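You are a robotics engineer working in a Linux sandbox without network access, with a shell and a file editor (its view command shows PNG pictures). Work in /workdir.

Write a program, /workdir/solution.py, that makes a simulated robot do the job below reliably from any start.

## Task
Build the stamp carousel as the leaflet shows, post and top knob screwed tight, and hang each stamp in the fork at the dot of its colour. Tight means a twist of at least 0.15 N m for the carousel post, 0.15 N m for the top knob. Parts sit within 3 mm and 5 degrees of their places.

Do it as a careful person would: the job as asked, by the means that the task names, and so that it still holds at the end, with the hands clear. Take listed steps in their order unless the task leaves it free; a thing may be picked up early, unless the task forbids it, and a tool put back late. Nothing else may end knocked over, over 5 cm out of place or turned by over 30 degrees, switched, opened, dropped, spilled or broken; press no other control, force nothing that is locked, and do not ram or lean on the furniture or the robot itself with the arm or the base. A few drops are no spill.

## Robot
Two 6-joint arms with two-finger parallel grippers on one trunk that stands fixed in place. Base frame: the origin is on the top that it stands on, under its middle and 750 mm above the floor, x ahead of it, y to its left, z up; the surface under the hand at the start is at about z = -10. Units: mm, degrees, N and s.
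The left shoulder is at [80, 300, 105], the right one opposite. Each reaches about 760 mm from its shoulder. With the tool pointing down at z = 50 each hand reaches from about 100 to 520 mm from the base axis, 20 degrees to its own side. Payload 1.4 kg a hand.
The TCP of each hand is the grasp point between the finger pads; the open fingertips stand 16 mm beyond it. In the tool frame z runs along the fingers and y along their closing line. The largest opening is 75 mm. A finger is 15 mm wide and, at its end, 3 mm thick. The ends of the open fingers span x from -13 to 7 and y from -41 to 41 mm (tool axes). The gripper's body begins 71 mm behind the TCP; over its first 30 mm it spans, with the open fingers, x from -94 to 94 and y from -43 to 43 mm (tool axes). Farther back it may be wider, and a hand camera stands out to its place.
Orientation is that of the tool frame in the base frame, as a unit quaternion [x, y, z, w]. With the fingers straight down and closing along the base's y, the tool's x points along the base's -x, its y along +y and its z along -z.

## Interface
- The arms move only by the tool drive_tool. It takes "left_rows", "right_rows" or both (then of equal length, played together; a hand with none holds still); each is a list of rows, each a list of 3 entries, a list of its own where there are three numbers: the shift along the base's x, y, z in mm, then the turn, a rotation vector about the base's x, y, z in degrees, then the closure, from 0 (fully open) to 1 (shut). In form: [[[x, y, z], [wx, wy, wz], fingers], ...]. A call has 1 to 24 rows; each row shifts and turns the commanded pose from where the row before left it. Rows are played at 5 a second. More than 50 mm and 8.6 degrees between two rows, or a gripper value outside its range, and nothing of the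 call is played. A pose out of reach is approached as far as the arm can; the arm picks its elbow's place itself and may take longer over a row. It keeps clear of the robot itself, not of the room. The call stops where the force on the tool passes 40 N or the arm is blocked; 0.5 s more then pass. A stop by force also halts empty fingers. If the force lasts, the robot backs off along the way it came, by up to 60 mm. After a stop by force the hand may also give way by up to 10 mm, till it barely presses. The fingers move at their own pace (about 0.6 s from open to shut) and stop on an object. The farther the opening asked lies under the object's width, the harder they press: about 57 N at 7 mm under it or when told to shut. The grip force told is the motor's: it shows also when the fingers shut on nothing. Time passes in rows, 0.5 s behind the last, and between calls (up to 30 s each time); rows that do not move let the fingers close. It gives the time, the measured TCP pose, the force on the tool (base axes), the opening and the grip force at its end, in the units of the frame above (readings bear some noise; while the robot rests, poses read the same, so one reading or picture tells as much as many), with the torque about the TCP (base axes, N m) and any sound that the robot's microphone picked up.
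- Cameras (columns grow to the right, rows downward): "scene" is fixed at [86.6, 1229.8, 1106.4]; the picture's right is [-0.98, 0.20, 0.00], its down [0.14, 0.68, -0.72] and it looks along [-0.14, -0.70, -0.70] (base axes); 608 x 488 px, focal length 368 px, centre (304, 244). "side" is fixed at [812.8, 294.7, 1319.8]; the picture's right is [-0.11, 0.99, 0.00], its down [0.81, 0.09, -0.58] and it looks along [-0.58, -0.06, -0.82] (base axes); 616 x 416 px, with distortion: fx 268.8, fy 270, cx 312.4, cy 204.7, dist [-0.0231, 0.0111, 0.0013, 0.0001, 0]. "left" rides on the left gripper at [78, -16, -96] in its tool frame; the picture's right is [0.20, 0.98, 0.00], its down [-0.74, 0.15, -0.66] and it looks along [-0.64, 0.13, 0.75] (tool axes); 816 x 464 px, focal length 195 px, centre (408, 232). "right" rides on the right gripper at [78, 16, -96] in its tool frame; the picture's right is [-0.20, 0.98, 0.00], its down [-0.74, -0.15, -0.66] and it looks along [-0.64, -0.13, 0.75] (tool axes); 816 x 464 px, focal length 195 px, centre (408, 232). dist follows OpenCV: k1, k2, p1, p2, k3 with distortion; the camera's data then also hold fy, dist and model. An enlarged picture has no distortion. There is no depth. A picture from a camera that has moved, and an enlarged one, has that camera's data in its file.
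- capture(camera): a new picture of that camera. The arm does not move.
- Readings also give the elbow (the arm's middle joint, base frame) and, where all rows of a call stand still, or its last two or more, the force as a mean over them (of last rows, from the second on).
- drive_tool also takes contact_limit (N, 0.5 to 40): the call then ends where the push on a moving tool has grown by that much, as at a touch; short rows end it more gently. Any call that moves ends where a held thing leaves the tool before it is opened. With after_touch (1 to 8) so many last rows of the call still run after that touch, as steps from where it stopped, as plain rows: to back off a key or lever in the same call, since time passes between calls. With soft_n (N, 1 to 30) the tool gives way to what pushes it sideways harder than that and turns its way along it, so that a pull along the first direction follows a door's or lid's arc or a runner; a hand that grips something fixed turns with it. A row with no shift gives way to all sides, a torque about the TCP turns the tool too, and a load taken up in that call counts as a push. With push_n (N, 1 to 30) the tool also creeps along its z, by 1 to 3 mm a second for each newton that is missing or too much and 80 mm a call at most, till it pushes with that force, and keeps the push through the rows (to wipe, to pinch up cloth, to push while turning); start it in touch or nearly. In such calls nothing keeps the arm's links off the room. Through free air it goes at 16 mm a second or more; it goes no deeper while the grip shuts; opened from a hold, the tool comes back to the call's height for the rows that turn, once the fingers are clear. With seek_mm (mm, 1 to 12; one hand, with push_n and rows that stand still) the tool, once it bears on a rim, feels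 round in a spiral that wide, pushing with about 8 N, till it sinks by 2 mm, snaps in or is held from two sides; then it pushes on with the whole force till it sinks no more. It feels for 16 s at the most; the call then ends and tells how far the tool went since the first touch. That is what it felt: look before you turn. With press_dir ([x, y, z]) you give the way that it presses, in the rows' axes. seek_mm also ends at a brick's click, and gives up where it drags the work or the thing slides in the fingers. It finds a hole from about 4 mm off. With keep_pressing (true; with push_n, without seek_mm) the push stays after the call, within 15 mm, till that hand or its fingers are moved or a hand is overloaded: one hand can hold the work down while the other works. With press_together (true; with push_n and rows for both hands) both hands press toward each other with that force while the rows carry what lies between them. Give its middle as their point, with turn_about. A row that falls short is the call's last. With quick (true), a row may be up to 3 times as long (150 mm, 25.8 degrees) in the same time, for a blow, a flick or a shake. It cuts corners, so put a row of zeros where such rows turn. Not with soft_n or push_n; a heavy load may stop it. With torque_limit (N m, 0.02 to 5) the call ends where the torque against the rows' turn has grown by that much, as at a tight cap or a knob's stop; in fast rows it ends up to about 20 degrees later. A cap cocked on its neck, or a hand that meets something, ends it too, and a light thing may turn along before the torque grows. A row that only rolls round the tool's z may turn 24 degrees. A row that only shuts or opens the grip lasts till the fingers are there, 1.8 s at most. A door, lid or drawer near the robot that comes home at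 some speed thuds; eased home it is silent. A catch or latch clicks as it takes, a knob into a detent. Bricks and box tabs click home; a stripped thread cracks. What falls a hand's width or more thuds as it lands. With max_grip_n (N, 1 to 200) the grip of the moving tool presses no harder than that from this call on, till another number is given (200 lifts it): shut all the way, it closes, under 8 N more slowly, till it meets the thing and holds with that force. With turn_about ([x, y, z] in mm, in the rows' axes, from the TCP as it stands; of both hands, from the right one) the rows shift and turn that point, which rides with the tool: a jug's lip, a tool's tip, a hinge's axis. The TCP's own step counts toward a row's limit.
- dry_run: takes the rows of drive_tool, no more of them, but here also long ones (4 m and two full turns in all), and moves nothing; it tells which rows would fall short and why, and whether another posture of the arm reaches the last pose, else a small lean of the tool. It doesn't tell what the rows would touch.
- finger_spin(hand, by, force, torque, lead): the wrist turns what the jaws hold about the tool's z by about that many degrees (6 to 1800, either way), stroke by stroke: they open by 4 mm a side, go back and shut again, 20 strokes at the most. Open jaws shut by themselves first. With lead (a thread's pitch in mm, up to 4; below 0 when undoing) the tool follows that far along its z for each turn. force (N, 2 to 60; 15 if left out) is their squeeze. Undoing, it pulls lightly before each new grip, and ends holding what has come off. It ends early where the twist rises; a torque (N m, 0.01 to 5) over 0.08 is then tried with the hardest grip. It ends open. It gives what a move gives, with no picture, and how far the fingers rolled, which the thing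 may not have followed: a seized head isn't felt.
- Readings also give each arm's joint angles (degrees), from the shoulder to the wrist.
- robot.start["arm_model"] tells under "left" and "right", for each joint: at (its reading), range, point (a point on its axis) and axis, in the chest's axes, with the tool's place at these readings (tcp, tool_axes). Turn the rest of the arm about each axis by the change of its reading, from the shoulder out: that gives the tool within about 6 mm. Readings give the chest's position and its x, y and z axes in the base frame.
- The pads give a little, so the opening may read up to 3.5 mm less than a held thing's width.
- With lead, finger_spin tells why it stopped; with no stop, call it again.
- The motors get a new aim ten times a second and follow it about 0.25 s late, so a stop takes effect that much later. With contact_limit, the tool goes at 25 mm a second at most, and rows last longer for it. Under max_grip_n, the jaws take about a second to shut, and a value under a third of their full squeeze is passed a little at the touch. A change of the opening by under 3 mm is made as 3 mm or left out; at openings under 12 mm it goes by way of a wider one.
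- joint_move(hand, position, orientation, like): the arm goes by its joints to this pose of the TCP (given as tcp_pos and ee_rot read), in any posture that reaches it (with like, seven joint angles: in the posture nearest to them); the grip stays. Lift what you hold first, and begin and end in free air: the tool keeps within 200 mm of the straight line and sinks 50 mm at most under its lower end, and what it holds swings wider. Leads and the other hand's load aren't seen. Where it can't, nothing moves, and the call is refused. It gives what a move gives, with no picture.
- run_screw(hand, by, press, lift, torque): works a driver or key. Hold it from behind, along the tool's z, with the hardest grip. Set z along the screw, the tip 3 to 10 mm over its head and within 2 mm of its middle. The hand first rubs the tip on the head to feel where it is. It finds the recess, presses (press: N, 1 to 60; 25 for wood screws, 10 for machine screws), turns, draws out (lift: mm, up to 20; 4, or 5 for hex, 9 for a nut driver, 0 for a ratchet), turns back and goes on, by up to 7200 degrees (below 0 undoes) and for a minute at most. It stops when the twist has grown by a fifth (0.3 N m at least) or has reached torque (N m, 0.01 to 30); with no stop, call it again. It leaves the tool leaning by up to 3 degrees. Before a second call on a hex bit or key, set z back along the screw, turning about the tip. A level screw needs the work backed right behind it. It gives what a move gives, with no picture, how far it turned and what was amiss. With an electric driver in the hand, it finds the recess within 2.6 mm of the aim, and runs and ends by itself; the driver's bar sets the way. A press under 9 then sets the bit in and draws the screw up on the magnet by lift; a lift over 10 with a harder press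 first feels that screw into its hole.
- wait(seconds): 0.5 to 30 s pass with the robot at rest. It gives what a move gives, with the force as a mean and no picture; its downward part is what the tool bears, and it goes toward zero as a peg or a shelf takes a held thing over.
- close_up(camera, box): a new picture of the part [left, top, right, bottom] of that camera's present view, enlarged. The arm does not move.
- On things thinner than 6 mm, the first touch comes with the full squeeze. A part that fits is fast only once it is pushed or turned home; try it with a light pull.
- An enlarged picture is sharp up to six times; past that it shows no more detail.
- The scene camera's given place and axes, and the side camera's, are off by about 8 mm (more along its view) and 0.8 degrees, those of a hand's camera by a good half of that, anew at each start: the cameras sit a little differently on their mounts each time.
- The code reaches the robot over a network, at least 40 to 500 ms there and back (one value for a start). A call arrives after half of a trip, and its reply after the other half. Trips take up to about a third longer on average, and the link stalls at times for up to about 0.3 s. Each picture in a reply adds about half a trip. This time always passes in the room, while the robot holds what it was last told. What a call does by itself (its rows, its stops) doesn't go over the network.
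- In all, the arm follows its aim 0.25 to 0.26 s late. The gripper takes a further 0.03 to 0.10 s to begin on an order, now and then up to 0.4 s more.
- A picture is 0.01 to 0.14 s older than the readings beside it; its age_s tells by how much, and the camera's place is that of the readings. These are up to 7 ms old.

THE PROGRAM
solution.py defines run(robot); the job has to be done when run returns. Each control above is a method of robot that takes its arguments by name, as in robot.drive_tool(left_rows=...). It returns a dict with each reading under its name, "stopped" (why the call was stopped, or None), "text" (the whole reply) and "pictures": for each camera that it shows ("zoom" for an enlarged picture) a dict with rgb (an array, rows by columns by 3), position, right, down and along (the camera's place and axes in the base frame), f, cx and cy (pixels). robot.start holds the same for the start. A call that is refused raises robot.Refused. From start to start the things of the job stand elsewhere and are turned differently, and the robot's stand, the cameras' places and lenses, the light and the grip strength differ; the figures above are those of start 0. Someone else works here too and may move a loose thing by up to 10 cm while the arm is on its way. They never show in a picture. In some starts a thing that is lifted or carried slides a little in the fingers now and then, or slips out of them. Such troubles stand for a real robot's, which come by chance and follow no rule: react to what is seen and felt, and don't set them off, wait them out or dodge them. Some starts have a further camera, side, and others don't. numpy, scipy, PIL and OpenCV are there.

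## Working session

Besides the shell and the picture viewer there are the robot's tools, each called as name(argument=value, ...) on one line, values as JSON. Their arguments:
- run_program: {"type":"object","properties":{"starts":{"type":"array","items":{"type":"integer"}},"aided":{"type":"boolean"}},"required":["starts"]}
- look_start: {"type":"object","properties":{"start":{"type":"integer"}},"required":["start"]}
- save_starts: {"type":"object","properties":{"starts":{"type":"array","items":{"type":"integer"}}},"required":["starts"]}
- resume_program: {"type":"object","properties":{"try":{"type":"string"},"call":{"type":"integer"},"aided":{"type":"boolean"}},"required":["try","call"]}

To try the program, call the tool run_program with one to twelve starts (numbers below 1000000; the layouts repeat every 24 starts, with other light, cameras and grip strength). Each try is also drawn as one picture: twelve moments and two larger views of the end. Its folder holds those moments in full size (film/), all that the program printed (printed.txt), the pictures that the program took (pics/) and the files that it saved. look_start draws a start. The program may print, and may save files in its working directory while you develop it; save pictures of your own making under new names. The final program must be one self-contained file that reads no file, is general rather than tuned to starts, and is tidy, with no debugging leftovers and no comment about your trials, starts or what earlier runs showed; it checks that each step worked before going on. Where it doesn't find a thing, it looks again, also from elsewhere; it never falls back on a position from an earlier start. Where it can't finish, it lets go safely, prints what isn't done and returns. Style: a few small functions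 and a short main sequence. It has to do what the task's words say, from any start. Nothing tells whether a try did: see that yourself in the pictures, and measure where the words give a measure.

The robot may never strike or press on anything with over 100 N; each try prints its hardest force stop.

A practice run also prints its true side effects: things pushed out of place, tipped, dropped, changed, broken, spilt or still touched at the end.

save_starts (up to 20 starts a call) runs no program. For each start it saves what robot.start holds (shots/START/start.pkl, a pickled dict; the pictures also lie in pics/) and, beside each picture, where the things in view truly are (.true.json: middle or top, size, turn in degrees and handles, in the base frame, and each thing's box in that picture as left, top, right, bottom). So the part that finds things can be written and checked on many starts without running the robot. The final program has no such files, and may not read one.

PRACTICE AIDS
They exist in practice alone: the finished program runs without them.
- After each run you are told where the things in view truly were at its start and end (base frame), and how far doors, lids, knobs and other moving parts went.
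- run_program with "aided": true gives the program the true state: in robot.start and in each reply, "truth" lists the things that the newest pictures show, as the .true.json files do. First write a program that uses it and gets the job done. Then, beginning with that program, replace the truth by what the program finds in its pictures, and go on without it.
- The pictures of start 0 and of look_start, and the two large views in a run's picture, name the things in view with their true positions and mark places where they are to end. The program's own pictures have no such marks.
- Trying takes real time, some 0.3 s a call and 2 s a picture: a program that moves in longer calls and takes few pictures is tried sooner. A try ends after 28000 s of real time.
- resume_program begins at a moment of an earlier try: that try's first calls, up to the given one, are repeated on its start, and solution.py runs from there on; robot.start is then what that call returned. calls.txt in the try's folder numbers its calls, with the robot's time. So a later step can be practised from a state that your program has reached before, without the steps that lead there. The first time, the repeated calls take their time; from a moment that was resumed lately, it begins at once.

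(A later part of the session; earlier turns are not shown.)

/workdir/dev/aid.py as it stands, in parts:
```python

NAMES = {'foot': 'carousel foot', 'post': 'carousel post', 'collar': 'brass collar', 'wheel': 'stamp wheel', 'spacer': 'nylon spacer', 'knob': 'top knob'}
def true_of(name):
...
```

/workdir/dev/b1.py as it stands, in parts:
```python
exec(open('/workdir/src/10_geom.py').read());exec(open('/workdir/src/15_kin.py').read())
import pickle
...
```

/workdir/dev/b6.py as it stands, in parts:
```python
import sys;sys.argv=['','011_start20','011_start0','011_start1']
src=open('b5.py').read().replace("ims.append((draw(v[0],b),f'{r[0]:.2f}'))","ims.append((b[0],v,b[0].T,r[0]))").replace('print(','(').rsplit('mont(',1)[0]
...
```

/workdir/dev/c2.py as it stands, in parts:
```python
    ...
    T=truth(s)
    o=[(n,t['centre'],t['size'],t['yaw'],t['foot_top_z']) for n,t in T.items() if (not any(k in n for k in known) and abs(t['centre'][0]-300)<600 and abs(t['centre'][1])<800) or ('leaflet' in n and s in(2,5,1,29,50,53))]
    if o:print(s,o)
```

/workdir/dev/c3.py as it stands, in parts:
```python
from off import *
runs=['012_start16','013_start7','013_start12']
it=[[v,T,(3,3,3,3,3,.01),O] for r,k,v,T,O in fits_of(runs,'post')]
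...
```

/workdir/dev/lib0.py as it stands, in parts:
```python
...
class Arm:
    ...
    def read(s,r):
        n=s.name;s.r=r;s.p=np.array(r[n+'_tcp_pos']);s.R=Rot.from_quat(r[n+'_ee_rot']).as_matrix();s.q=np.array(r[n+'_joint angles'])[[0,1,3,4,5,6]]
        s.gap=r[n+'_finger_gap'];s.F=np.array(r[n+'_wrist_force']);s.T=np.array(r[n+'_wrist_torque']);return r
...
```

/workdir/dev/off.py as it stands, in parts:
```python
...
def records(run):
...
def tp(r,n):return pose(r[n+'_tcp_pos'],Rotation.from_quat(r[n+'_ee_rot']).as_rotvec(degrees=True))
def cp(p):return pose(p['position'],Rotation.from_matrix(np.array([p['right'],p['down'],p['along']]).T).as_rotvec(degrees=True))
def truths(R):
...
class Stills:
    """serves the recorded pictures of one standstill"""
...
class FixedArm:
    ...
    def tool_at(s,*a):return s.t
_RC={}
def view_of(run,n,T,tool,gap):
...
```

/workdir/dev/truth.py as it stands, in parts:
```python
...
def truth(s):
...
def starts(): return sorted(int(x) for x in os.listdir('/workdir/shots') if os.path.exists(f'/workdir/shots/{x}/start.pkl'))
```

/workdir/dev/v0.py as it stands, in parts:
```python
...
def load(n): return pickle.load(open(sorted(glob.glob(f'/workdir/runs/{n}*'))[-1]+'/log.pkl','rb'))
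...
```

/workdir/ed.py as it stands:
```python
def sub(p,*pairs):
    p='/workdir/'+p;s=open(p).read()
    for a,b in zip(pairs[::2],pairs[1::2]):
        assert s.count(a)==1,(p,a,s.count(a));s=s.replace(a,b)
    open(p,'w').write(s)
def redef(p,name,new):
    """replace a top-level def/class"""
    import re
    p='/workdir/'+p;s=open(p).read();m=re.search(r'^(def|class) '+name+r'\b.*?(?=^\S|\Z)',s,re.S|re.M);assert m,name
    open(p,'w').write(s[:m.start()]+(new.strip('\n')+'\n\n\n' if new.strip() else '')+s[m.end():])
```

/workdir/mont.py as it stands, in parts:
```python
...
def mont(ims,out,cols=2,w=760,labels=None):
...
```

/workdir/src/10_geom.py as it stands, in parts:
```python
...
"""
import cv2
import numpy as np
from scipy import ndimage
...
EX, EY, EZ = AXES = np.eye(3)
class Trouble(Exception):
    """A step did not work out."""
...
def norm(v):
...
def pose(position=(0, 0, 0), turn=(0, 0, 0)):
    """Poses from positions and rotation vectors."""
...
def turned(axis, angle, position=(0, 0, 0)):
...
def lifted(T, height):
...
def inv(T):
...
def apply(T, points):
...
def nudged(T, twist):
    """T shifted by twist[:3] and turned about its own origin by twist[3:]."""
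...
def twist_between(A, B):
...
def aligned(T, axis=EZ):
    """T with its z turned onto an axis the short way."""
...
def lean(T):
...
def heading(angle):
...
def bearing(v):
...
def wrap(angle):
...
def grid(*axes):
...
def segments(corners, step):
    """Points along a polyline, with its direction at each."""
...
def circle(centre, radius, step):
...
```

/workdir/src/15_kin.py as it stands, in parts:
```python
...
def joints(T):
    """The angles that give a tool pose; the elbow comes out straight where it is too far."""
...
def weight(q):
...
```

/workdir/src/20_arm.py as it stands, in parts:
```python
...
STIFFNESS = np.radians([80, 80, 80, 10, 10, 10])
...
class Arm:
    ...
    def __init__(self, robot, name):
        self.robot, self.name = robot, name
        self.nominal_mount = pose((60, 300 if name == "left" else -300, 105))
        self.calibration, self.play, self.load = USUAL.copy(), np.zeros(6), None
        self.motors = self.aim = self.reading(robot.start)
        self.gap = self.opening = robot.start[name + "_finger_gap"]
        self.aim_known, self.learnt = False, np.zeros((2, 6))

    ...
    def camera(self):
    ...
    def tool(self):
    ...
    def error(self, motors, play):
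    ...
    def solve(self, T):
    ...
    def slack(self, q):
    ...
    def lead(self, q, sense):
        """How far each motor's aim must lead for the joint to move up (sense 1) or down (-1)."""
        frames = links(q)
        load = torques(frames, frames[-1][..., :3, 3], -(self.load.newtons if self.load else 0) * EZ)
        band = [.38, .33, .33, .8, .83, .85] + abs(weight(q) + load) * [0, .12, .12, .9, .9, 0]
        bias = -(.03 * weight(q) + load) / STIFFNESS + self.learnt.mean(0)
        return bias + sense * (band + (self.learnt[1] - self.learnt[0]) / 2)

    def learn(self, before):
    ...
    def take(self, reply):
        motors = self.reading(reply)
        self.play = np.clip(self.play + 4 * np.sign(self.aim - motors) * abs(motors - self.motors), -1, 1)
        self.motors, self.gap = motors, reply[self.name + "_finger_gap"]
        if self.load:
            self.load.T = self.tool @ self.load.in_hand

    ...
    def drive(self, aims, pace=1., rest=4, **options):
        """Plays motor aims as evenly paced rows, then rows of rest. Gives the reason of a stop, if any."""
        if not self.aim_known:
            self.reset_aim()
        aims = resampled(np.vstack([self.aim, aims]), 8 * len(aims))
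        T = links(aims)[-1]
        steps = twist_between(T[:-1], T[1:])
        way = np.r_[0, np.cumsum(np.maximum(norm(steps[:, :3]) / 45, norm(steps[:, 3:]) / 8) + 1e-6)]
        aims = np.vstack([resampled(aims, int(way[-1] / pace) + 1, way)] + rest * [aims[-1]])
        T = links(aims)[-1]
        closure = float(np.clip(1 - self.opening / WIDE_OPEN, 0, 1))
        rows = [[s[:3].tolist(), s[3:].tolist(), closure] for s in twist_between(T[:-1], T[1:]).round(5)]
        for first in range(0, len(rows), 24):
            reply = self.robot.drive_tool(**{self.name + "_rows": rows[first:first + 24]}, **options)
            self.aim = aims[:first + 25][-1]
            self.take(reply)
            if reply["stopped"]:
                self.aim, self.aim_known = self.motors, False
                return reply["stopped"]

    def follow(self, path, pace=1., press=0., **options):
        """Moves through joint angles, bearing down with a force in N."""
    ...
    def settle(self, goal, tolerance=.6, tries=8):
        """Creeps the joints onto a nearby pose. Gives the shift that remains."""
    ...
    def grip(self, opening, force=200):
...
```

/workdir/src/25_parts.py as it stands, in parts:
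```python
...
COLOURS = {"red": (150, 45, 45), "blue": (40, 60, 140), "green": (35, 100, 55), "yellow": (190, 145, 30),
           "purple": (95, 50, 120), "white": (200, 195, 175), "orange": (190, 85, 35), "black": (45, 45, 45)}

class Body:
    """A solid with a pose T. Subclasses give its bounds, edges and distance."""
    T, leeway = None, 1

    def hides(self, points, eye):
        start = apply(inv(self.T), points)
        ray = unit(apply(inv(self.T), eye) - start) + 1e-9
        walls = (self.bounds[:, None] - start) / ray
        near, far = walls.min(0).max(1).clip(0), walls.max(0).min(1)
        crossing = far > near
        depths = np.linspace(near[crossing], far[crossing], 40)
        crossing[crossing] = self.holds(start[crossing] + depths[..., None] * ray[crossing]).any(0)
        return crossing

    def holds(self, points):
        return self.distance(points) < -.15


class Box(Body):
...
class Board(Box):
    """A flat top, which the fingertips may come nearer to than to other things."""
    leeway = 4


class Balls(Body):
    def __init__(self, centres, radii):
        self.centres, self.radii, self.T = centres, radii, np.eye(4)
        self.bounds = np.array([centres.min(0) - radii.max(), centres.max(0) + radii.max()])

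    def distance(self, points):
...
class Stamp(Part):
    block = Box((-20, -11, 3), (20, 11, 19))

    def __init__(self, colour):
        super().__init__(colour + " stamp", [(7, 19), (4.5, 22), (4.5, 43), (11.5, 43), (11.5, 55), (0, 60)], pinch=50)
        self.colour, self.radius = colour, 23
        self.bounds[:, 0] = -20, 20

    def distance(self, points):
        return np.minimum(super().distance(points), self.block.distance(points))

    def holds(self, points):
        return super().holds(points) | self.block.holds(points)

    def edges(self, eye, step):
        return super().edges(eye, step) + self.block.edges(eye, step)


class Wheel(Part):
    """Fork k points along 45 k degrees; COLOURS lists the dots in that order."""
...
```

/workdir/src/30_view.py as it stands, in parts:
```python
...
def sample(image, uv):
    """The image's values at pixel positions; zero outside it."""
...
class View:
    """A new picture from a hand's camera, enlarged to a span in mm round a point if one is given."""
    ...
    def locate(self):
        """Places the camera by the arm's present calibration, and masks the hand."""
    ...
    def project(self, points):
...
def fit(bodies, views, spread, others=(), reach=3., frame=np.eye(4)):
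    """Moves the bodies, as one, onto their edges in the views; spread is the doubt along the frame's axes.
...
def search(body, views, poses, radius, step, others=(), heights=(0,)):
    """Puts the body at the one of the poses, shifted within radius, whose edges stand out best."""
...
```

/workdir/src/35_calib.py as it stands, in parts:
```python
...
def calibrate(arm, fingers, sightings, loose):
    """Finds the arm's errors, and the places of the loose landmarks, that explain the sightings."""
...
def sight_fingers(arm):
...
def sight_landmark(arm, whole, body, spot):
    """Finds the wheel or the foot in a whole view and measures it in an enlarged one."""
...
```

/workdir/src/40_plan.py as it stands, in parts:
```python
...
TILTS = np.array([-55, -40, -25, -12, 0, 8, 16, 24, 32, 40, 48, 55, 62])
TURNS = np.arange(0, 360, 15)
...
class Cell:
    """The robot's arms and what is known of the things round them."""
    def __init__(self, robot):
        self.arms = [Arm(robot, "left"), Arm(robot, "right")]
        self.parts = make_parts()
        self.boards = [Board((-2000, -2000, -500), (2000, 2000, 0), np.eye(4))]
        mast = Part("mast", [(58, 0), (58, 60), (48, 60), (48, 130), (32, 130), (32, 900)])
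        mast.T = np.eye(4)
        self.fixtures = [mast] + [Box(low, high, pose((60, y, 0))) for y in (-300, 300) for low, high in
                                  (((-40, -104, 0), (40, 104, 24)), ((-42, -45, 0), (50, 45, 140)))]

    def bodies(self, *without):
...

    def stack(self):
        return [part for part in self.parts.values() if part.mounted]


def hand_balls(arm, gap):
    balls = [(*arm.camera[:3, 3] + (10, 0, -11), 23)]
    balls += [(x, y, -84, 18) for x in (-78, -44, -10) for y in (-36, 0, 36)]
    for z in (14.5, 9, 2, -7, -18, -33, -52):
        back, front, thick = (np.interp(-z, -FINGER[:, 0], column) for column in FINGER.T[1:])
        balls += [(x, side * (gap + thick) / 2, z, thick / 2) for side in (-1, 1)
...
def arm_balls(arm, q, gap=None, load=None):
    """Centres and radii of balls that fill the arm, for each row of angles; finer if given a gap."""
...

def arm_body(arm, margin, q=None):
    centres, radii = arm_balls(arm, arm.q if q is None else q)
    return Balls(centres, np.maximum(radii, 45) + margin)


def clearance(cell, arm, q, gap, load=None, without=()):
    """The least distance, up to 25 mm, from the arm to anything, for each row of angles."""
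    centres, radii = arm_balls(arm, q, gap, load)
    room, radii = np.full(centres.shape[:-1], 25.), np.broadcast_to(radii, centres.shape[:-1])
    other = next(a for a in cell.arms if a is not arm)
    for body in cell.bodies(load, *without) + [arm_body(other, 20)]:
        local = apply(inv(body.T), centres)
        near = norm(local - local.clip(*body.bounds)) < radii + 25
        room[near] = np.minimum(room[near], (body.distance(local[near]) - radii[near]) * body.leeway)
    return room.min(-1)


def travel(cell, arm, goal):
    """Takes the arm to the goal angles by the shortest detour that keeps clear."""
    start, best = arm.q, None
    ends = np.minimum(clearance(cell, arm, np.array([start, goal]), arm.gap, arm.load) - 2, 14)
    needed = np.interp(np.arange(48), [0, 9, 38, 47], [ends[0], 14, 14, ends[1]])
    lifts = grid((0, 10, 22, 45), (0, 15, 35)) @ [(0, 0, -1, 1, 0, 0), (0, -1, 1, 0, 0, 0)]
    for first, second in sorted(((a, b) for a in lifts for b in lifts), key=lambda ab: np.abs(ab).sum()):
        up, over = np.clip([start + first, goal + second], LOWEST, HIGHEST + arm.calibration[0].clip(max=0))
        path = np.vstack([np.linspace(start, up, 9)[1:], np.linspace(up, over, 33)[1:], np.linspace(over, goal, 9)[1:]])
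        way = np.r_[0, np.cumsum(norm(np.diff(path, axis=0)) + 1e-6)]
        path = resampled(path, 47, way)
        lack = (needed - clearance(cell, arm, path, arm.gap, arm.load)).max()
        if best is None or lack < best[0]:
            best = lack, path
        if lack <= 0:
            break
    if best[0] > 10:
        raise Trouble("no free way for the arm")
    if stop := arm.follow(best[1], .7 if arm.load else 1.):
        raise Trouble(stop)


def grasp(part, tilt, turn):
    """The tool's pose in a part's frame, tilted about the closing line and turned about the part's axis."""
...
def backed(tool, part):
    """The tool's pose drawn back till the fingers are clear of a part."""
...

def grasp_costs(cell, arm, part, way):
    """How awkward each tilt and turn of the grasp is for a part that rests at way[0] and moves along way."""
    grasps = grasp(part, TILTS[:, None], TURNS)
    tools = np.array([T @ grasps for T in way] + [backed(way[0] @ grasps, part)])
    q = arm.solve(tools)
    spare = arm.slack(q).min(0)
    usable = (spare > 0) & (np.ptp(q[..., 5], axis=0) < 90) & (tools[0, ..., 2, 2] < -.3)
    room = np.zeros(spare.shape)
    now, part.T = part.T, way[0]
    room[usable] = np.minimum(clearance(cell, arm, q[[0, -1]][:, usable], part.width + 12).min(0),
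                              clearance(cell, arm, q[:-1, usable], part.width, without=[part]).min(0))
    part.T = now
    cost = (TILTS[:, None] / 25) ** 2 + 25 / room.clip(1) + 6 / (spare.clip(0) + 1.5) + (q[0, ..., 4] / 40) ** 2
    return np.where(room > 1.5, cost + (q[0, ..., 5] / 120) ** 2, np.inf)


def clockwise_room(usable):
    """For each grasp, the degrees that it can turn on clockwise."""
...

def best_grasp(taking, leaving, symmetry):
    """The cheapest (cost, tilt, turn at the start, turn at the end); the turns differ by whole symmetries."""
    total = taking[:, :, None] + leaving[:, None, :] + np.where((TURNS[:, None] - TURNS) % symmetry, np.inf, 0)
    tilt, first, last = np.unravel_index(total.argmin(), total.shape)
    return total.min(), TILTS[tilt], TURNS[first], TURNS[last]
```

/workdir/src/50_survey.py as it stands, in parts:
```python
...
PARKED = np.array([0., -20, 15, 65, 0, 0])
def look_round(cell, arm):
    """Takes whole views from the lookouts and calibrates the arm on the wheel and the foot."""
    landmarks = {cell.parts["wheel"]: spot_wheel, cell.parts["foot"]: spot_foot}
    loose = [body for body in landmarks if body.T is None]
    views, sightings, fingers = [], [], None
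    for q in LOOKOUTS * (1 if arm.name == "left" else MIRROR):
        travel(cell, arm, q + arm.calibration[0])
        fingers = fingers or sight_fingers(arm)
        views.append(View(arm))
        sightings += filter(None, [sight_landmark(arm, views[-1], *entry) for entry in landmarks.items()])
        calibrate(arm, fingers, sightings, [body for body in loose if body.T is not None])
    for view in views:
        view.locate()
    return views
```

View /workdir/pics/m.png

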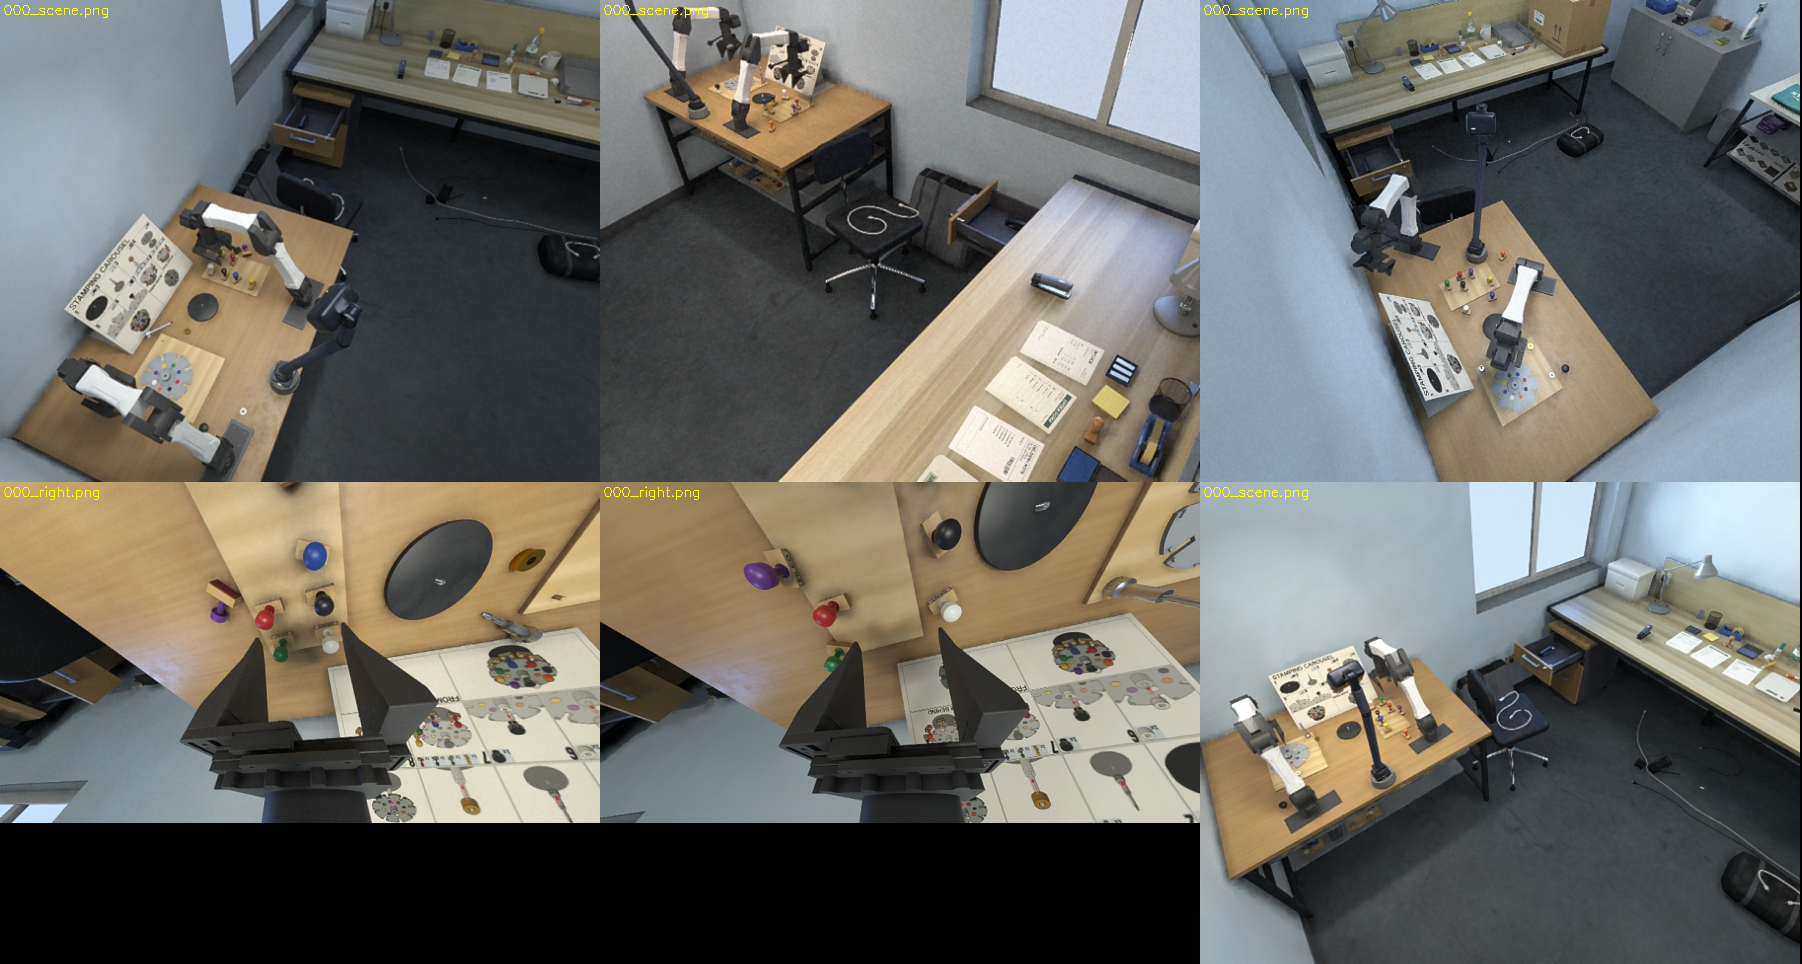

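```bash
cd /workdir && python3 - <<'E'
from ed import *
import re
p='/workdir/src/20_arm.py';s=open(p).read()
s=re.sub(r'    def learn\(self.*?(?=    def reading)','',s,flags=re.S)
s=re.sub(r'    def settle\(self.*?(?=    def grip)','''    def settle(self, goal, tolerance=.6):
        """Creeps onto a nearby pose; a slight turn is taken for noise."""
        for _ in range(7):
            miss = twist_between(self.tool, goal)
            miss[3:] -= miss[3:].clip(-.2, .2)
            if norm(miss[:3] * [1, 1, .6]) < tolerance and norm(miss[3:]) < tolerance:
                break
            q = self.solve(nudged(self.tool, miss))
            step, bias, band = q - self.q, self.lead(q, 0), self.lead(q, 1) - self.lead(q, 0)
            sense = (self.aim - self.motors - bias) / band
            sense = np.where(abs(sense) > .65, np.sign(sense), sense)
            self.drive([self.aim + .9 * (step + band * (np.sign(step) - sense) * (abs(step) > .04))])

''',s,flags=re.S)
s=re.sub(r'    def follow\(self.*?(?=    def settle)','''    def follow(self, path, pace=1., **options):
        sense = np.zeros((len(path) + 1, 6))
        for i, step in enumerate(np.diff(np.vstack([self.q, path]), axis=0)):
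            sense[i] = np.clip(sense[i - 1] + step / .15, -1, 1)
        self.drive(path - self.error(path, sense[:-1]) + self.lead(path, sense[:-1]), pace, **options)

    def through(self, poses, pace=.25, **options):
        path = self.solve(poses)
        if self.slack(path).min() < -2:
            raise Trouble("out of reach")
        self.follow(path, pace, **options)

    def line(self, goal, pace=.25):
        self.through(nudged(self.tool, np.outer(np.linspace(0, 1, 13)[1:], twist_between(self.tool, goal))), pace)

''',s,flags=re.S)
open(p,'w').write(s)
sub('src/20_arm.py','self.aim_known, self.learnt = False, np.zeros((2, 6))','self.aim_known, self.ready, self.twist, self.berth = False, False, 0, self.q',
'''        band = [.38, .33, .33, .8, .83, .85] + abs(weight(q) + load) * [0, .12, .12, .9, .9, 0]
        bias = -(.03 * weight(q) + load) / STIFFNESS + self.learnt.mean(0)
        return bias + sense * (band + (self.learnt[1] - self.learnt[0]) / 2)
''','''        band = [.34, .31, .31, .76, .79, .75] + abs(weight(q) + load) * [0, .115, .115, .85, .85, 0]
        return sense * band - (.03 * weight(q) + load) / STIFFNESS
''',
'''        self.motors, self.gap = motors, reply[self.name + "_finger_gap"]
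''','''        self.motors, self.gap = motors, reply[self.name + "_finger_gap"]
        self.twist = reply[self.name + "_wrist_torque"][2]
''',' Gives the reason of a stop, if any.','','return reply["stopped"]','raise Trouble(reply["stopped"])')

sub('src/40_plan.py','''    def stack(self):
        return [part for part in self.parts.values() if part.mounted]
''','''    def stack(self):
        return [part for part in self.parts.values() if part.mounted]

    def loose(self):
        return [part for part in self.parts.values() if not part.mounted and part.T is not None]

    def other(self, arm):
        return self.arms[arm is self.arms[0]]
''','''    other = next(a for a in cell.arms if a is not arm)
    for body in cell.bodies(load, *without) + [arm_body(other, 20)]:''','''    for body in cell.bodies(load, *without) + [berthed(cell.other(arm), 20)]:''',
'load=None, without=()):','load=None, without=(), delicate=False):',
'''        room[near] = np.minimum(room[near], (body.distance(local[near]) - radii[near]) * body.leeway)''',
'''        if near.any():
            room[near] = np.minimum(room[near], (body.distance(local[near]) - radii[near]) * body.leeway ** delicate)''',
'''    start, best = arm.q, None
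''','''    start, best, other = arm.q, None, cell.other(arm)
    if abs(other.q - other.berth).max() > 8 and goal is not arm.berth:
        travel(cell, other, other.berth)
''','''    if stop := arm.follow(best[1], .7 if arm.load else 1.):
        raise Trouble(stop)
''','''    arm.follow(best[1], .8 if arm.load else 1.)
''')
redef('src/40_plan.py','arm_body','''
def berthed(arm, margin):
    centres, radii = arm_balls(arm, arm.berth)
    return Balls(centres, np.maximum(radii, 45) + margin)
''')
redef('src/40_plan.py','grasp_costs','''
def grasp_costs(cell, part, way):
    """How awkward each arm, tilt and turn of the grasp is for a part that rests at way[0] and moves along way."""
    grasps, ghost = grasp(part, TILTS[:, None], TURNS), copy.copy(part)
    tools = np.array([T @ grasps for T in way] + [backed(way[0] @ grasps, part)])
    costs, ghost.T = [], way[0]
    for arm in cell.arms:
        q = arm.solve(tools)
        spare, room = arm.slack(q).min(0), np.zeros(grasps.shape[:2])
        usable = (spare > 0) & (np.ptp(q[..., 5], axis=0) < 90) & (tools[0, ..., 2, 2] < -.3) & arm.ready
        if usable.any():
            room[usable] = np.minimum(
                clearance(cell, arm, q[[0, -1]][:, usable], part.width + 12, cell.bodies(part) + [ghost]).min(0),
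                clearance(cell, arm, q[:-1, usable], part.width, cell.bodies(part)).min(0))
        strain = (TILTS[:, None] / 25) ** 2 + (q[0, ..., 4] / 40) ** 2 + (q[0, ..., 5] / 120) ** 2
        costs.append(np.where(room > 1.5, strain + 25 / room.clip(1) + 12 / (spare.clip(0) + 1.5), np.inf))
    return np.array(costs)
''')
redef('src/40_plan.py','clearance','''
def clearance(cell, arm, q, gap, bodies, travelling=False):
    """The least distance, up to 25 mm, from the arm to the bodies and the other arm, for each row of angles."""
    centres, radii = arm_balls(arm, q, gap, travelling and arm.load)
    room, radii = np.full(centres.shape[:-1], 25.), np.broadcast_to(radii, centres.shape[:-1])
    for body in bodies + [berthed(cell.other(arm), 20)]:
        local = apply(inv(body.T), centres)
        near = norm(local - local.clip(*body.bounds)) < radii + 25
        if near.any():
            distance = (body.distance(local[near]) - radii[near]) * (1 if travelling else body.leeway)
            room[near] = np.minimum(room[near], distance)
    return room.min(-1)
''')
sub('src/40_plan.py','np.array([start, goal]), arm.gap, arm.load)','np.array([start, goal]), gap, bodies, True)',
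'path, arm.gap, arm.load)','path, gap, bodies, True)','    ends = np.minimum(','    gap, bodies = max(arm.gap, arm.opening), cell.bodies(arm.load)\n    ends = np.minimum(')
redef('src/40_plan.py','best_grasp','''
def pairings(taking, leaving):
    """The costs of carrying a part, by the spin about its axis that it is left with, arm, tilt and turn."""
    return np.array([taking + np.roll(leaving, -spin, -1) for spin in range(len(TURNS))])


def cheapest(cell, costs):
    """The spin, arm, tilt and turn of the cheapest pairing."""
    if np.isinf(costs.min()):
        raise Trouble("no grasp within reach")
    spin, arm, tilt, turn = np.unravel_index(costs.argmin(), costs.shape)
    return turned(EZ, TURNS[spin]), cell.arms[arm], TILTS[tilt], TURNS[turn]


def lifting(T):
    return [T, lifted(T, 28)]


def free_spots(cell, part):
    """Level places, well apart from each other, where a part can stand in the open; the handiest first."""
    places, foot = grid(np.arange(90, 600, 15), np.arange(-520, 560, 15), [0]), cell.parts["foot"].T[:3, 3]
    rims = np.min([board.distance(apply(inv(board.T), places - 100 * EZ)) for board in cell.boards[1:]], 0)
    places[:, 2] = BOARD * (rims < 0)
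    room = np.min([body.distance(apply(inv(body.T), places + z * EZ)) for z in (5, 45)
                   for body in cell.bodies(part) if body not in cell.boards], 0) - part.radius
    costs = norm(places - foot) + norm(places - part.middle) / 2 - 3 * room.clip(max=60)
    costs[(room < 16) | (abs(rims) < part.radius + 8) | (norm(places - foot) < 150 + part.radius)] = np.inf
    while np.isfinite(costs.min()):
        place = places[costs.argmin()]
        costs[norm(places - place) < 55] = np.inf
        yield pose(place)
''')
sub('src/10_geom.py','import cv2\n','import copy\n\nimport cv2\n')
sub('src/25_parts.py','''    leeway = 4
''','''    leeway = 4

    def __init__(self, width, length, T=None):
        super().__init__((-width / 2, -length / 2, -400), (width / 2, length / 2, 0), T)

    def edges(self, eye, step):
        return [segments(grid(*self.bounds.T)[[1, 3, 7, 5, 1]], step)]
''','\n\nclass Body:','BOARD = 8\n\n\nclass Body:','pinch=50)','pinch=51.5)')
sub('src/40_plan.py','Board((-2000, -2000, -500), (2000, 2000, 0), np.eye(4))','Board(4000, 4000, np.eye(4))')
sub('src/50_survey.py','''    for view in views:
''','''    arm.ready, arm.berth = True, PARKED
    for view in views:
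''')
E
cat > src/60_skills.py <<'E'
# ---------------------------------------------------------------- handling

def close_view(arm, part):
    return View(arm, part.middle, max(2 * part.radius, .8 * part.height) + 30)


def refit(cell, arm, part):
    """Looks closely at a resting part and corrects its pose."""
    view, others, before = close_view(arm, part), cell.bodies(part), part.T
    search(part, [view], [before], 8, 1.5, others)
    if fit([part], [view], (5, 5, 2, 3, 3, 8), others, 2)[0] < .35:
        part.T = before
        raise Trouble(f"the {part.name} is not where it was")
    if lean(part.T) < 4:
        part.T = aligned(part.T)
        fit([part], [view], (3, 3, 1, .3, .3, 4), others, 1)


def refit_stack(cell, arm):
    """Corrects the pose of what is built so far, and the turn of its wheel."""
    stack, wheel, held = cell.stack(), cell.parts["wheel"], [arm.load] if arm.load else []
    view = View(arm, wheel.middle, 200) if wheel.mounted else View(arm, stack[:2][-1].middle, 140)
    if fit(stack, [view], (4, 4, 2, .25, .25, 3 if wheel.mounted else .01), held, 4)[0] < .3:
        raise Trouble("the carousel is not where it was")


def measure_load(arm):
    """Looks at how the held part sits in the fingers."""
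    part, view = arm.load, close_view(arm, arm.load)
    fit([part], [view], (2, .3, 2, .7, 4, 4), reach=3, frame=view.tool)
    part.in_hand = inv(view.tool) @ part.T


def reach_for(cell, arm, part, hold):
    """Brings the open fingers round a part."""
    arm.opening = part.width + 16
    travel(cell, arm, arm.solve(backed(part.T @ hold, part)))
    if part.mounted:
        refit_stack(cell, arm)
    else:
        refit(cell, arm, part)
    arm.settle(backed(part.T @ hold, part), 2)
    arm.line(part.T @ hold @ pose(-2 * EZ))
    arm.settle(part.T @ hold, .8)


def pick(cell, arm, part, hold):
    reach_for(cell, arm, part, hold)
    arm.grip(0, 40)
    if not -4 < arm.gap - part.width < 2:
        raise Trouble(f"missed the {part.name}")
    arm.load, part.in_hand, part.mounted = part, inv(hold), False
    arm.line(lifting(arm.tool)[-1])
    measure_load(arm)


def hover(arm, T, tolerance=.5):
    """Brings the held part to a nearby pose."""
    goal = T @ inv(arm.load.in_hand)
    if norm(twist_between(arm.tool, goal)) > 4:
        arm.line(goal)
    arm.settle(goal, tolerance)


def lower(arm, T):
    """Lowers the held part to a pose in short steps, feeling round wherever it catches."""
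    goal, snags, share = T @ inv(arm.load.in_hand), 0, np.linspace(0, 1, 36)
    while (left := arm.tool[2, 3] - goal[2, 3]) > 3:
        aim = lifted(goal, max(left - 6, -1))
        arm.line(aim)
        if arm.tool[2, 3] - aim[2, 3] > 3.5:
            snags += 1
            if snags > 4:
                raise Trouble(f"the {arm.load.name} does not go down")
            arm.through(pose((1 + .7 * snags) * np.sin(3 * share)[:, None] * heading(1080 * share)) @ aim, .12)
    arm.line(lifted(goal, -1.5))


def release(arm, part):
    arm.load = None
    arm.grip(part.width + 12)
    arm.line(backed(arm.tool, part))


def put_down(cell, arm, T):
    part = arm.load
    travel(cell, arm, arm.solve(lifting(T)[-1] @ inv(part.in_hand)))
    measure_load(arm)
    hover(arm, lifted(T, 5), 2)
    lower(arm, lifted(T, -1))
    part.T = T
    release(arm, part)
    refit(cell, arm, part)


def set_aside(cell, part, leaving=None):
    """Stands a part on a free spot; given the costs of leaving it at its place, so that it can go on there."""
    taking, best = grasp_costs(cell, part, lifting(part.T)), (np.full((1, 1, 1, 1), np.inf), None)
    for rank, spot in enumerate(free_spots(cell, part)):
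        there = grasp_costs(cell, part, lifting(spot))
        costs = pairings(taking, there) + rank / 2
        if leaving is not None:
            onward = pairings(there, leaving).min((1, 2, 3), keepdims=True).clip(max=99)
            costs += onward[-np.arange(len(TURNS))] if isinstance(part, Stamp) else onward.min()
        if costs.min() < best[0].min():
            best = costs, spot
        if rank > best[0].min() / 2:
            break
    spin, arm, tilt, turn = cheapest(cell, best[0])
    pick(cell, arm, part, grasp(part, tilt, turn))
    put_down(cell, arm, best[1] @ spin)


def clear_round(cell, point, radius, *staying):
    for part in cell.loose():
        if part not in staying and norm((part.middle - point)[:2]) < radius + part.radius:
            set_aside(cell, part)


def fetch(cell, part, way):
    """Carries a part to the far end of its way, changing grasp or arm if it must. Gives the arm and the spin."""
    for relays in range(3):
        leaving = grasp_costs(cell, part, way)
        if np.isinf(leaving.min()):
            break
        costs = pairings(grasp_costs(cell, part, lifting(part.T)), leaving)
        if isinstance(part, Stamp):
            costs[1:] = np.inf
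        if costs.min() < 24 + 20 * relays:
            spin, arm, tilt, turn = cheapest(cell, costs)
            pick(cell, arm, part, grasp(part, tilt, turn))
            travel(cell, arm, arm.solve(way[-1] @ spin @ inv(part.in_hand)))
            return arm, spin
        set_aside(cell, part, leaving)
    raise Trouble(f"no way to bring the {part.name} to its place")


E
cat > src/70_build.py <<'E'
# ---------------------------------------------------------------- assembly

SEATS = {"post": 16, "collar": 68, "wheel": 79, "spacer": 98, "knob": 108}
THREADS = {"post": 4, "knob": 4}
TIGHT = .23
FORK, FORK_APPROACH = 68.5, 112


def stack_on(cell, part):
    """Lowers a part over the stud or the post."""
    foot, seat = cell.parts["foot"], SEATS[part.name] + THREADS.get(part.name, 0)
    tip = max(apply(below.T, below.height * EZ)[2] for below in cell.stack()) - foot.T[2, 3]
    if isinstance(part, Wheel):
        clear_round(cell, foot.middle, part.radius + 10, part)
    arm, spin = fetch(cell, part, foot.T @ lifted(np.eye(4), [seat, tip + 22]))
    for height in (tip + 18, tip + 6):
        measure_load(arm)
        hover(arm, foot.T @ lifted(spin, height), 1)
        if not isinstance(part, Wheel):
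            refit_stack(cell, arm)
    hover(arm, foot.T @ lifted(spin, tip + 3))
    lower(arm, foot.T @ lifted(spin, seat))
    part.T, part.mounted = foot.T @ lifted(spin, seat), True
    release(arm, part)
    refit_stack(cell, arm)


def screw(cell, part):
    """Spins a part down with a light grip, which slips at the seat, then tightens it with a firm one."""
    costs = grasp_costs(cell, part, [lifted(part.T, -THREADS[part.name]), part.T])
    room = clockwise_room(costs < 14).clip(max=195)
    costs = np.where(room >= 60, costs / 4 - room / 15, np.inf)
    sweep, (_, arm, tilt, turn) = room.flat[costs.argmin()], cheapest(cell, costs[None])
    hold, rubbing = grasp(part, tilt, turn), []
    reach_for(cell, arm, part, hold)

    def arc(start, end):
        angles = np.linspace(start, end, 25)[1:]
        return part.T @ lifted(turned(EZ, -angles), -angles / 150) @ hold

    for spun in range(sweep, 360 * (THREADS[part.name] + 4), sweep):
        end = sweep - 20 * (spun > 360 * (THREADS[part.name] - .5))
        arm.grip(0, max(8, 200 / part.width))
        arm.through(arc(0, end), 1)
        if end < sweep:
            rubbing.append(arm.twist)
            arm.grip(0)
            for end in range(end + 4, sweep + 1, 4):
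                arm.through(arc(end - 4, end))
                twist = arm.twist - np.clip(np.median(rubbing), .08, .2)
                if twist > TIGHT:
                    part.T = cell.parts["foot"].T @ pose(SEATS[part.name] * EZ)
                    return release(arm, part)
                if twist < .08:
                    break
        arm.grip(part.width + 14)
        if spun < 360 * THREADS[part.name]:
            part.T = lifted(part.T, -sweep / 360)
        arm.through(arc(end, 0), 2, quick=True)
        arm.settle(part.T @ hold, 1.5)
    raise Trouble(f"the {part.name} does not tighten")


def fork(cell, stamp, out=FORK, above=0):
    """A stamp's pose at the fork of its colour, label outward."""
    facing = cell.parts["wheel"].T @ turned(EZ, 45 * list(COLOURS).index(stamp.colour))
    return facing @ turned(EZ, 90, (out, 0, Wheel.PLATE - Stamp.CHIN + above))


def hang(cell, stamp):
    clear_round(cell, fork(cell, stamp, FORK_APPROACH)[:3, 3], stamp.radius + 8, stamp)
    arm, _ = fetch(cell, stamp, [fork(cell, stamp, out, 8) for out in (FORK, FORK_APPROACH)])
    for out, tolerance in ((100, 1), (96, .6), (FORK + 2, 1)):
        measure_load(arm)
        refit_stack(cell, arm)
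        hover(arm, fork(cell, stamp, out, 8), tolerance)
    refit_stack(cell, arm)
    hover(arm, fork(cell, stamp, above=3), .7)
    lower(arm, fork(cell, stamp))
    stamp.T, stamp.mounted = fork(cell, stamp), True
    release(arm, stamp)
    refit_stack(cell, arm)


E
python3 - <<'E'
from ed import *
sub('src/25_parts.py','    block = Box((-20, -11, 3), (20, 11, 19))','    CHIN, block = 43, Box((-20, -11, 3), (20, 11, 19))')
E
cd dev; cat > c5.py <<'E'
from truth import *
import numpy as np
for s in starts():
    T=truth(s);L=T.get('carousel leaflet');B=T.get('carousel parts board');S=T.get('stamp board')
    if L and B and s<30:
        a=np.radians(B['yaw']);R=np.array([[np.cos(a),np.sin(a)],[-np.sin(a),np.cos(a)]]);f=lambda t:(R@np.subtract(t['centre'],B['centre'])[:2]).round()
        print(s,B['yaw'],L['yaw'],f(L),S and (f(S),S['yaw']),f(T['stamp wheel']),T['stamp wheel']['yaw'],f(T['carousel post']),T['carousel post']['tilt'],T['carousel post']['yaw'])
for s in (0,2,3,6,12,13,18,19,20,21,22):
    print(s,[(n[:6],t['centre'],t['yaw'],t['tilt']) for n,t in truth(s).items() if t['tilt']>3],truth(s)['carousel foot']['foot_top_z'][0])
E
python3 c5.py
```

```text
0 -140.0 -140.0 [243. 282.] None [-18.  27.] -140.0 [134. 144.] 97 77.0
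4 -92.0 -91.0 [258. 269.] (array([456., -10.]), -92.0) [-18.  26.] -92.0 [ 90. 112.] 0 -92.0
7 -136.0 -139.0 [249. 250.] None [-18.  26.] -136.0 [ 89. 113.] 0 -136.0
8 -133.0 -130.0 [255. 273.] None [-19.  26.] -133.0 [ 89. 113.] 0 -133.0
11 -141.0 -142.0 [234. 281.] None [-18.  26.] -141.0 [123. 176.] 97 130.0
12 -147.0 -141.0 [190. 288.] None [-19.  26.] -147.0 [ 90. 112.] 0 -147.0
15 -132.0 -139.0 [296. 235.] None [-18.  26.] -132.0 [150.  88.] 91 -179.0
16 -140.0 -144.0 [291. 263.] None [-18.  25.] -140.0 [ 91. 112.] 0 -140.0
20 -136.0 -139.0 [219. 264.] None [-18.  26.] -136.0 [ 90. 112.] 0 -136.0
25 -90.0 -90.0 [246. 279.] (array([455., -12.]), -90.0) [-18.  26.] -90.0 [ 39. 152.] 91 -21.0
29 -87.0 -89.0 [238. 266.] (array([455., -14.]), -87.0) [-19.  26.] -87.0 [ 91. 111.] 0 -87.0
0 [('red ur', [132.0, -27.0, 26.0], -108.0, 19), ('green ', [147.0, -95.0, 1.0], 121.0, 88), ('carous', [517.0, 150.0, -1.0], 77.0, 97)] -10.0
2 [('purple', [386.0, -414.0, 4.0], 46.0, 93), ('carous', [507.0, 32.0, 1.0], -20.0, 97)] -8.0
3 [('blue c', [284.0, 76.0, 29.0], -156.0, 16), ('purple', [166.0, -61.0, 29.0], -164.0, 17), ('orange', [131.0, 54.0, 30.0], -21.0, 21)] -6.0
6 [('brass ', [431.0, 128.0, 11.0], 5.0, 30)] 0.0
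12 [('white ', [338.0, 14.0, 7.0], 144.0, 88)] -4.0
13 [('white ', [369.0, -5.0, 11.0], -71.0, 88), ('carous', [547.0, 114.0, 12.0], 20.0, 91)] 0.0
18 [('green ', [228.0, -125.0, 31.0], 25.0, 17), ('orange', [80.0, 27.0, 32.0], -116.0, 22)] -3.0
19 [('orange', [204.0, -447.0, 3.0], -161.0, 88)] -8.0
20 [('purple', [85.0, -45.0, 6.0], -21.0, 88), ('white ', [298.0, 24.0, 31.0], -172.0, 22), ('black ', [250.0, 117.0, 11.0], -12.0, 76)] -5.0
21 [('red ur', [197.0, -118.0, 10.0], 157.0, 88)] -1.0
22 [('brass ', [490.0, 236.0, 1.0], -115.0, 34), ('green ', [223.0, -146.0, 1.0], -33.0, 88)] -10.0
```

```bash
cd /workdir/dev && cat >> off.py <<'E'
def replay_survey(run):
    """calibrated whole views of a recorded survey (cached)"""
    cache=f'/workdir/runs/{run}/survey.pkl';R=records(run);rob=Stills(R);cell=Cell(rob);P=cell.parts
    if not os.path.exists(cache):
        stands=[];out=[]
        for n,name,kw,r in R[1:]:
            if name=='capture':stands.append([])
            if r['pictures'] and stands:stands[-1].append((kw,r,n))
        for arm in cell.arms:
            n=arm.name;M=inv(tp(R[0][3],n))@cp(R[0][3]['pictures'][n]);fing=None;S=[];VV=[]
            for st in [s for s in stands if s[0][0]['camera']==n][:9]:
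                st=[x for x in st if x[2]<st[0][2]+4]+[(R[st[0][2]-1][2],R[st[0][2]-1][3],0)]*(R[st[0][2]-1][1]=='close_up')
                rob.now=st;m=joints(inv(arm.nominal_mount)@cp(list(st[-1][1]['pictures'].values())[0])@inv(M));arm.play=np.clip(m-arm.motors,-1,1);arm.motors=m
                if fing is None:fing=sight_fingers(arm);calibrate(arm,fing,[],[])
                v=View(arm);VV.append(v);v.n=st[0][2]
                S+=filter(None,[sight_landmark(arm,v,b,sp) for b,sp in((P['wheel'],spot_wheel),(P['foot'],spot_foot))])
                v.state=(joints(inv(arm.nominal_mount)@cp(st[0][1]['pictures'][n])@inv(M)),arm.play)
                calibrate(arm,fing,S,[b for b in(P['wheel'],P['foot']) if b.T is not None and n=='left'])
            for v in VV:v.locate();out.append((v.n,v.T,v.tool,v.gap))
            print(run,n,[(s.body.name[0],twist_between(s.body.T,arm.tool_at(*s.state)@arm.camera@s.seen)[2].round(1)) for s in S])
        pickle.dump((out,P['wheel'].T,P['foot'].T),open(cache,'wb'))
    out,P['wheel'].T,P['foot'].T=pickle.load(open(cache,'rb'));T=truths(R);f,w=T['carousel foot'],T['stamp wheel']
    a=wrap(bearing(P['wheel'].T[:3,3]-P['foot'].T[:3,3])-bearing(np.subtract(w['centre'],f['centre'])))
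    G=turned(EZ,a,P['foot'].T[:3,3])@pose(-np.array([*f['centre'][:2],f['foot_top_z'][0]]))
    for t in T.values():t['at']=apply(G,t['centre']);t['turn']=t['yaw']+a
    views=[view_of(run,*v) for v in out]
    for v,o in zip(views,out):v.arm.name=list(_RC[run][o[0]]['pictures'])[0]
    _RC.clear();return cell,views,T
E
cat > c6.py <<'E'
from off import *
o=[]
for run in ['011_start0','011_start1','011_start20','012_start16']:
    cell,views,T=replay_survey(run)
    xs,ys=np.arange(1000,-300,-2),np.arange(900,-900,-2);G=grid(xs,ys,[0]);C=[]
    for v in views:
        uv=v.project(G);c=sample(v.image,uv);c[sample(v.free,uv)<2]=np.nan;C.append(c.astype(np.float16))
    im=np.nan_to_num(np.nanmedian(np.float32(C),0)).reshape(len(xs),len(ys),3)[:,:,::-1].astype(np.uint8).copy()
    for x in range(-200,1000,100):
        for y in range(-800,900,100):cv2.circle(im,((900-y)//2,(1000-x)//2),1+2*(x==y==0),(0,255,0),-1)
    o.append(im)
mont(o,'/workdir/pics/m.png',2,900)
E
python3 c6.py 2>&1 | grep -v -i warn | sed 's/np.float64//g'
```

```text
  im=np.nan_to_num(np.nanmedian(np.float32(C),0)).reshape(len(xs),len(ys),3)[:,:,::-1].astype(np.uint8).copy()
011_start0 left [('f', (-0.3)), ('f', (-0.6)), ('w', (0.6)), ('w', (0.9)), ('f', (-0.0)), ('w', (0.5)), ('f', (-0.8)), ('f', (-0.5)), ('w', (2.0)), ('f', (0.2))]
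011_start0 right []
011_start1 left [('w', (0.1)), ('f', (-2.7)), ('w', (-0.1)), ('w', (0.6)), ('w', (0.6)), ('f', (-1.0)), ('w', (0.1)), ('w', (0.2)), ('w', (-0.1)), ('w', (0.4)), ('f', (-1.1))]
011_start1 right [('w', (1.7)), ('f', (-0.6)), ('f', (0.4)), ('f', (-0.3)), ('w', (2.0)), ('f', (-0.3)), ('f', (-0.2)), ('f', (0.0)), ('f', (-0.5)), ('w', (2.0)), ('f', (-0.2))]
011_start20 left [('f', (0.6)), ('f', (-0.8)), ('w', (1.0)), ('w', (1.3)), ('f', (-0.2)), ('w', (0.9)), ('f', (-0.6)), ('f', (-0.6)), ('w', (1.3)), ('f', (-0.3))]
011_start20 right []
012_start16 left [('f', (-0.6)), ('w', (1.0)), ('f', (-0.1)), ('f', (-0.7)), ('f', (0.1)), ('w', (1.6)), ('f', (-0.3)), ('f', (-0.9)), ('w', (1.1)), ('f', (-0.2))]
012_start16 right []
```

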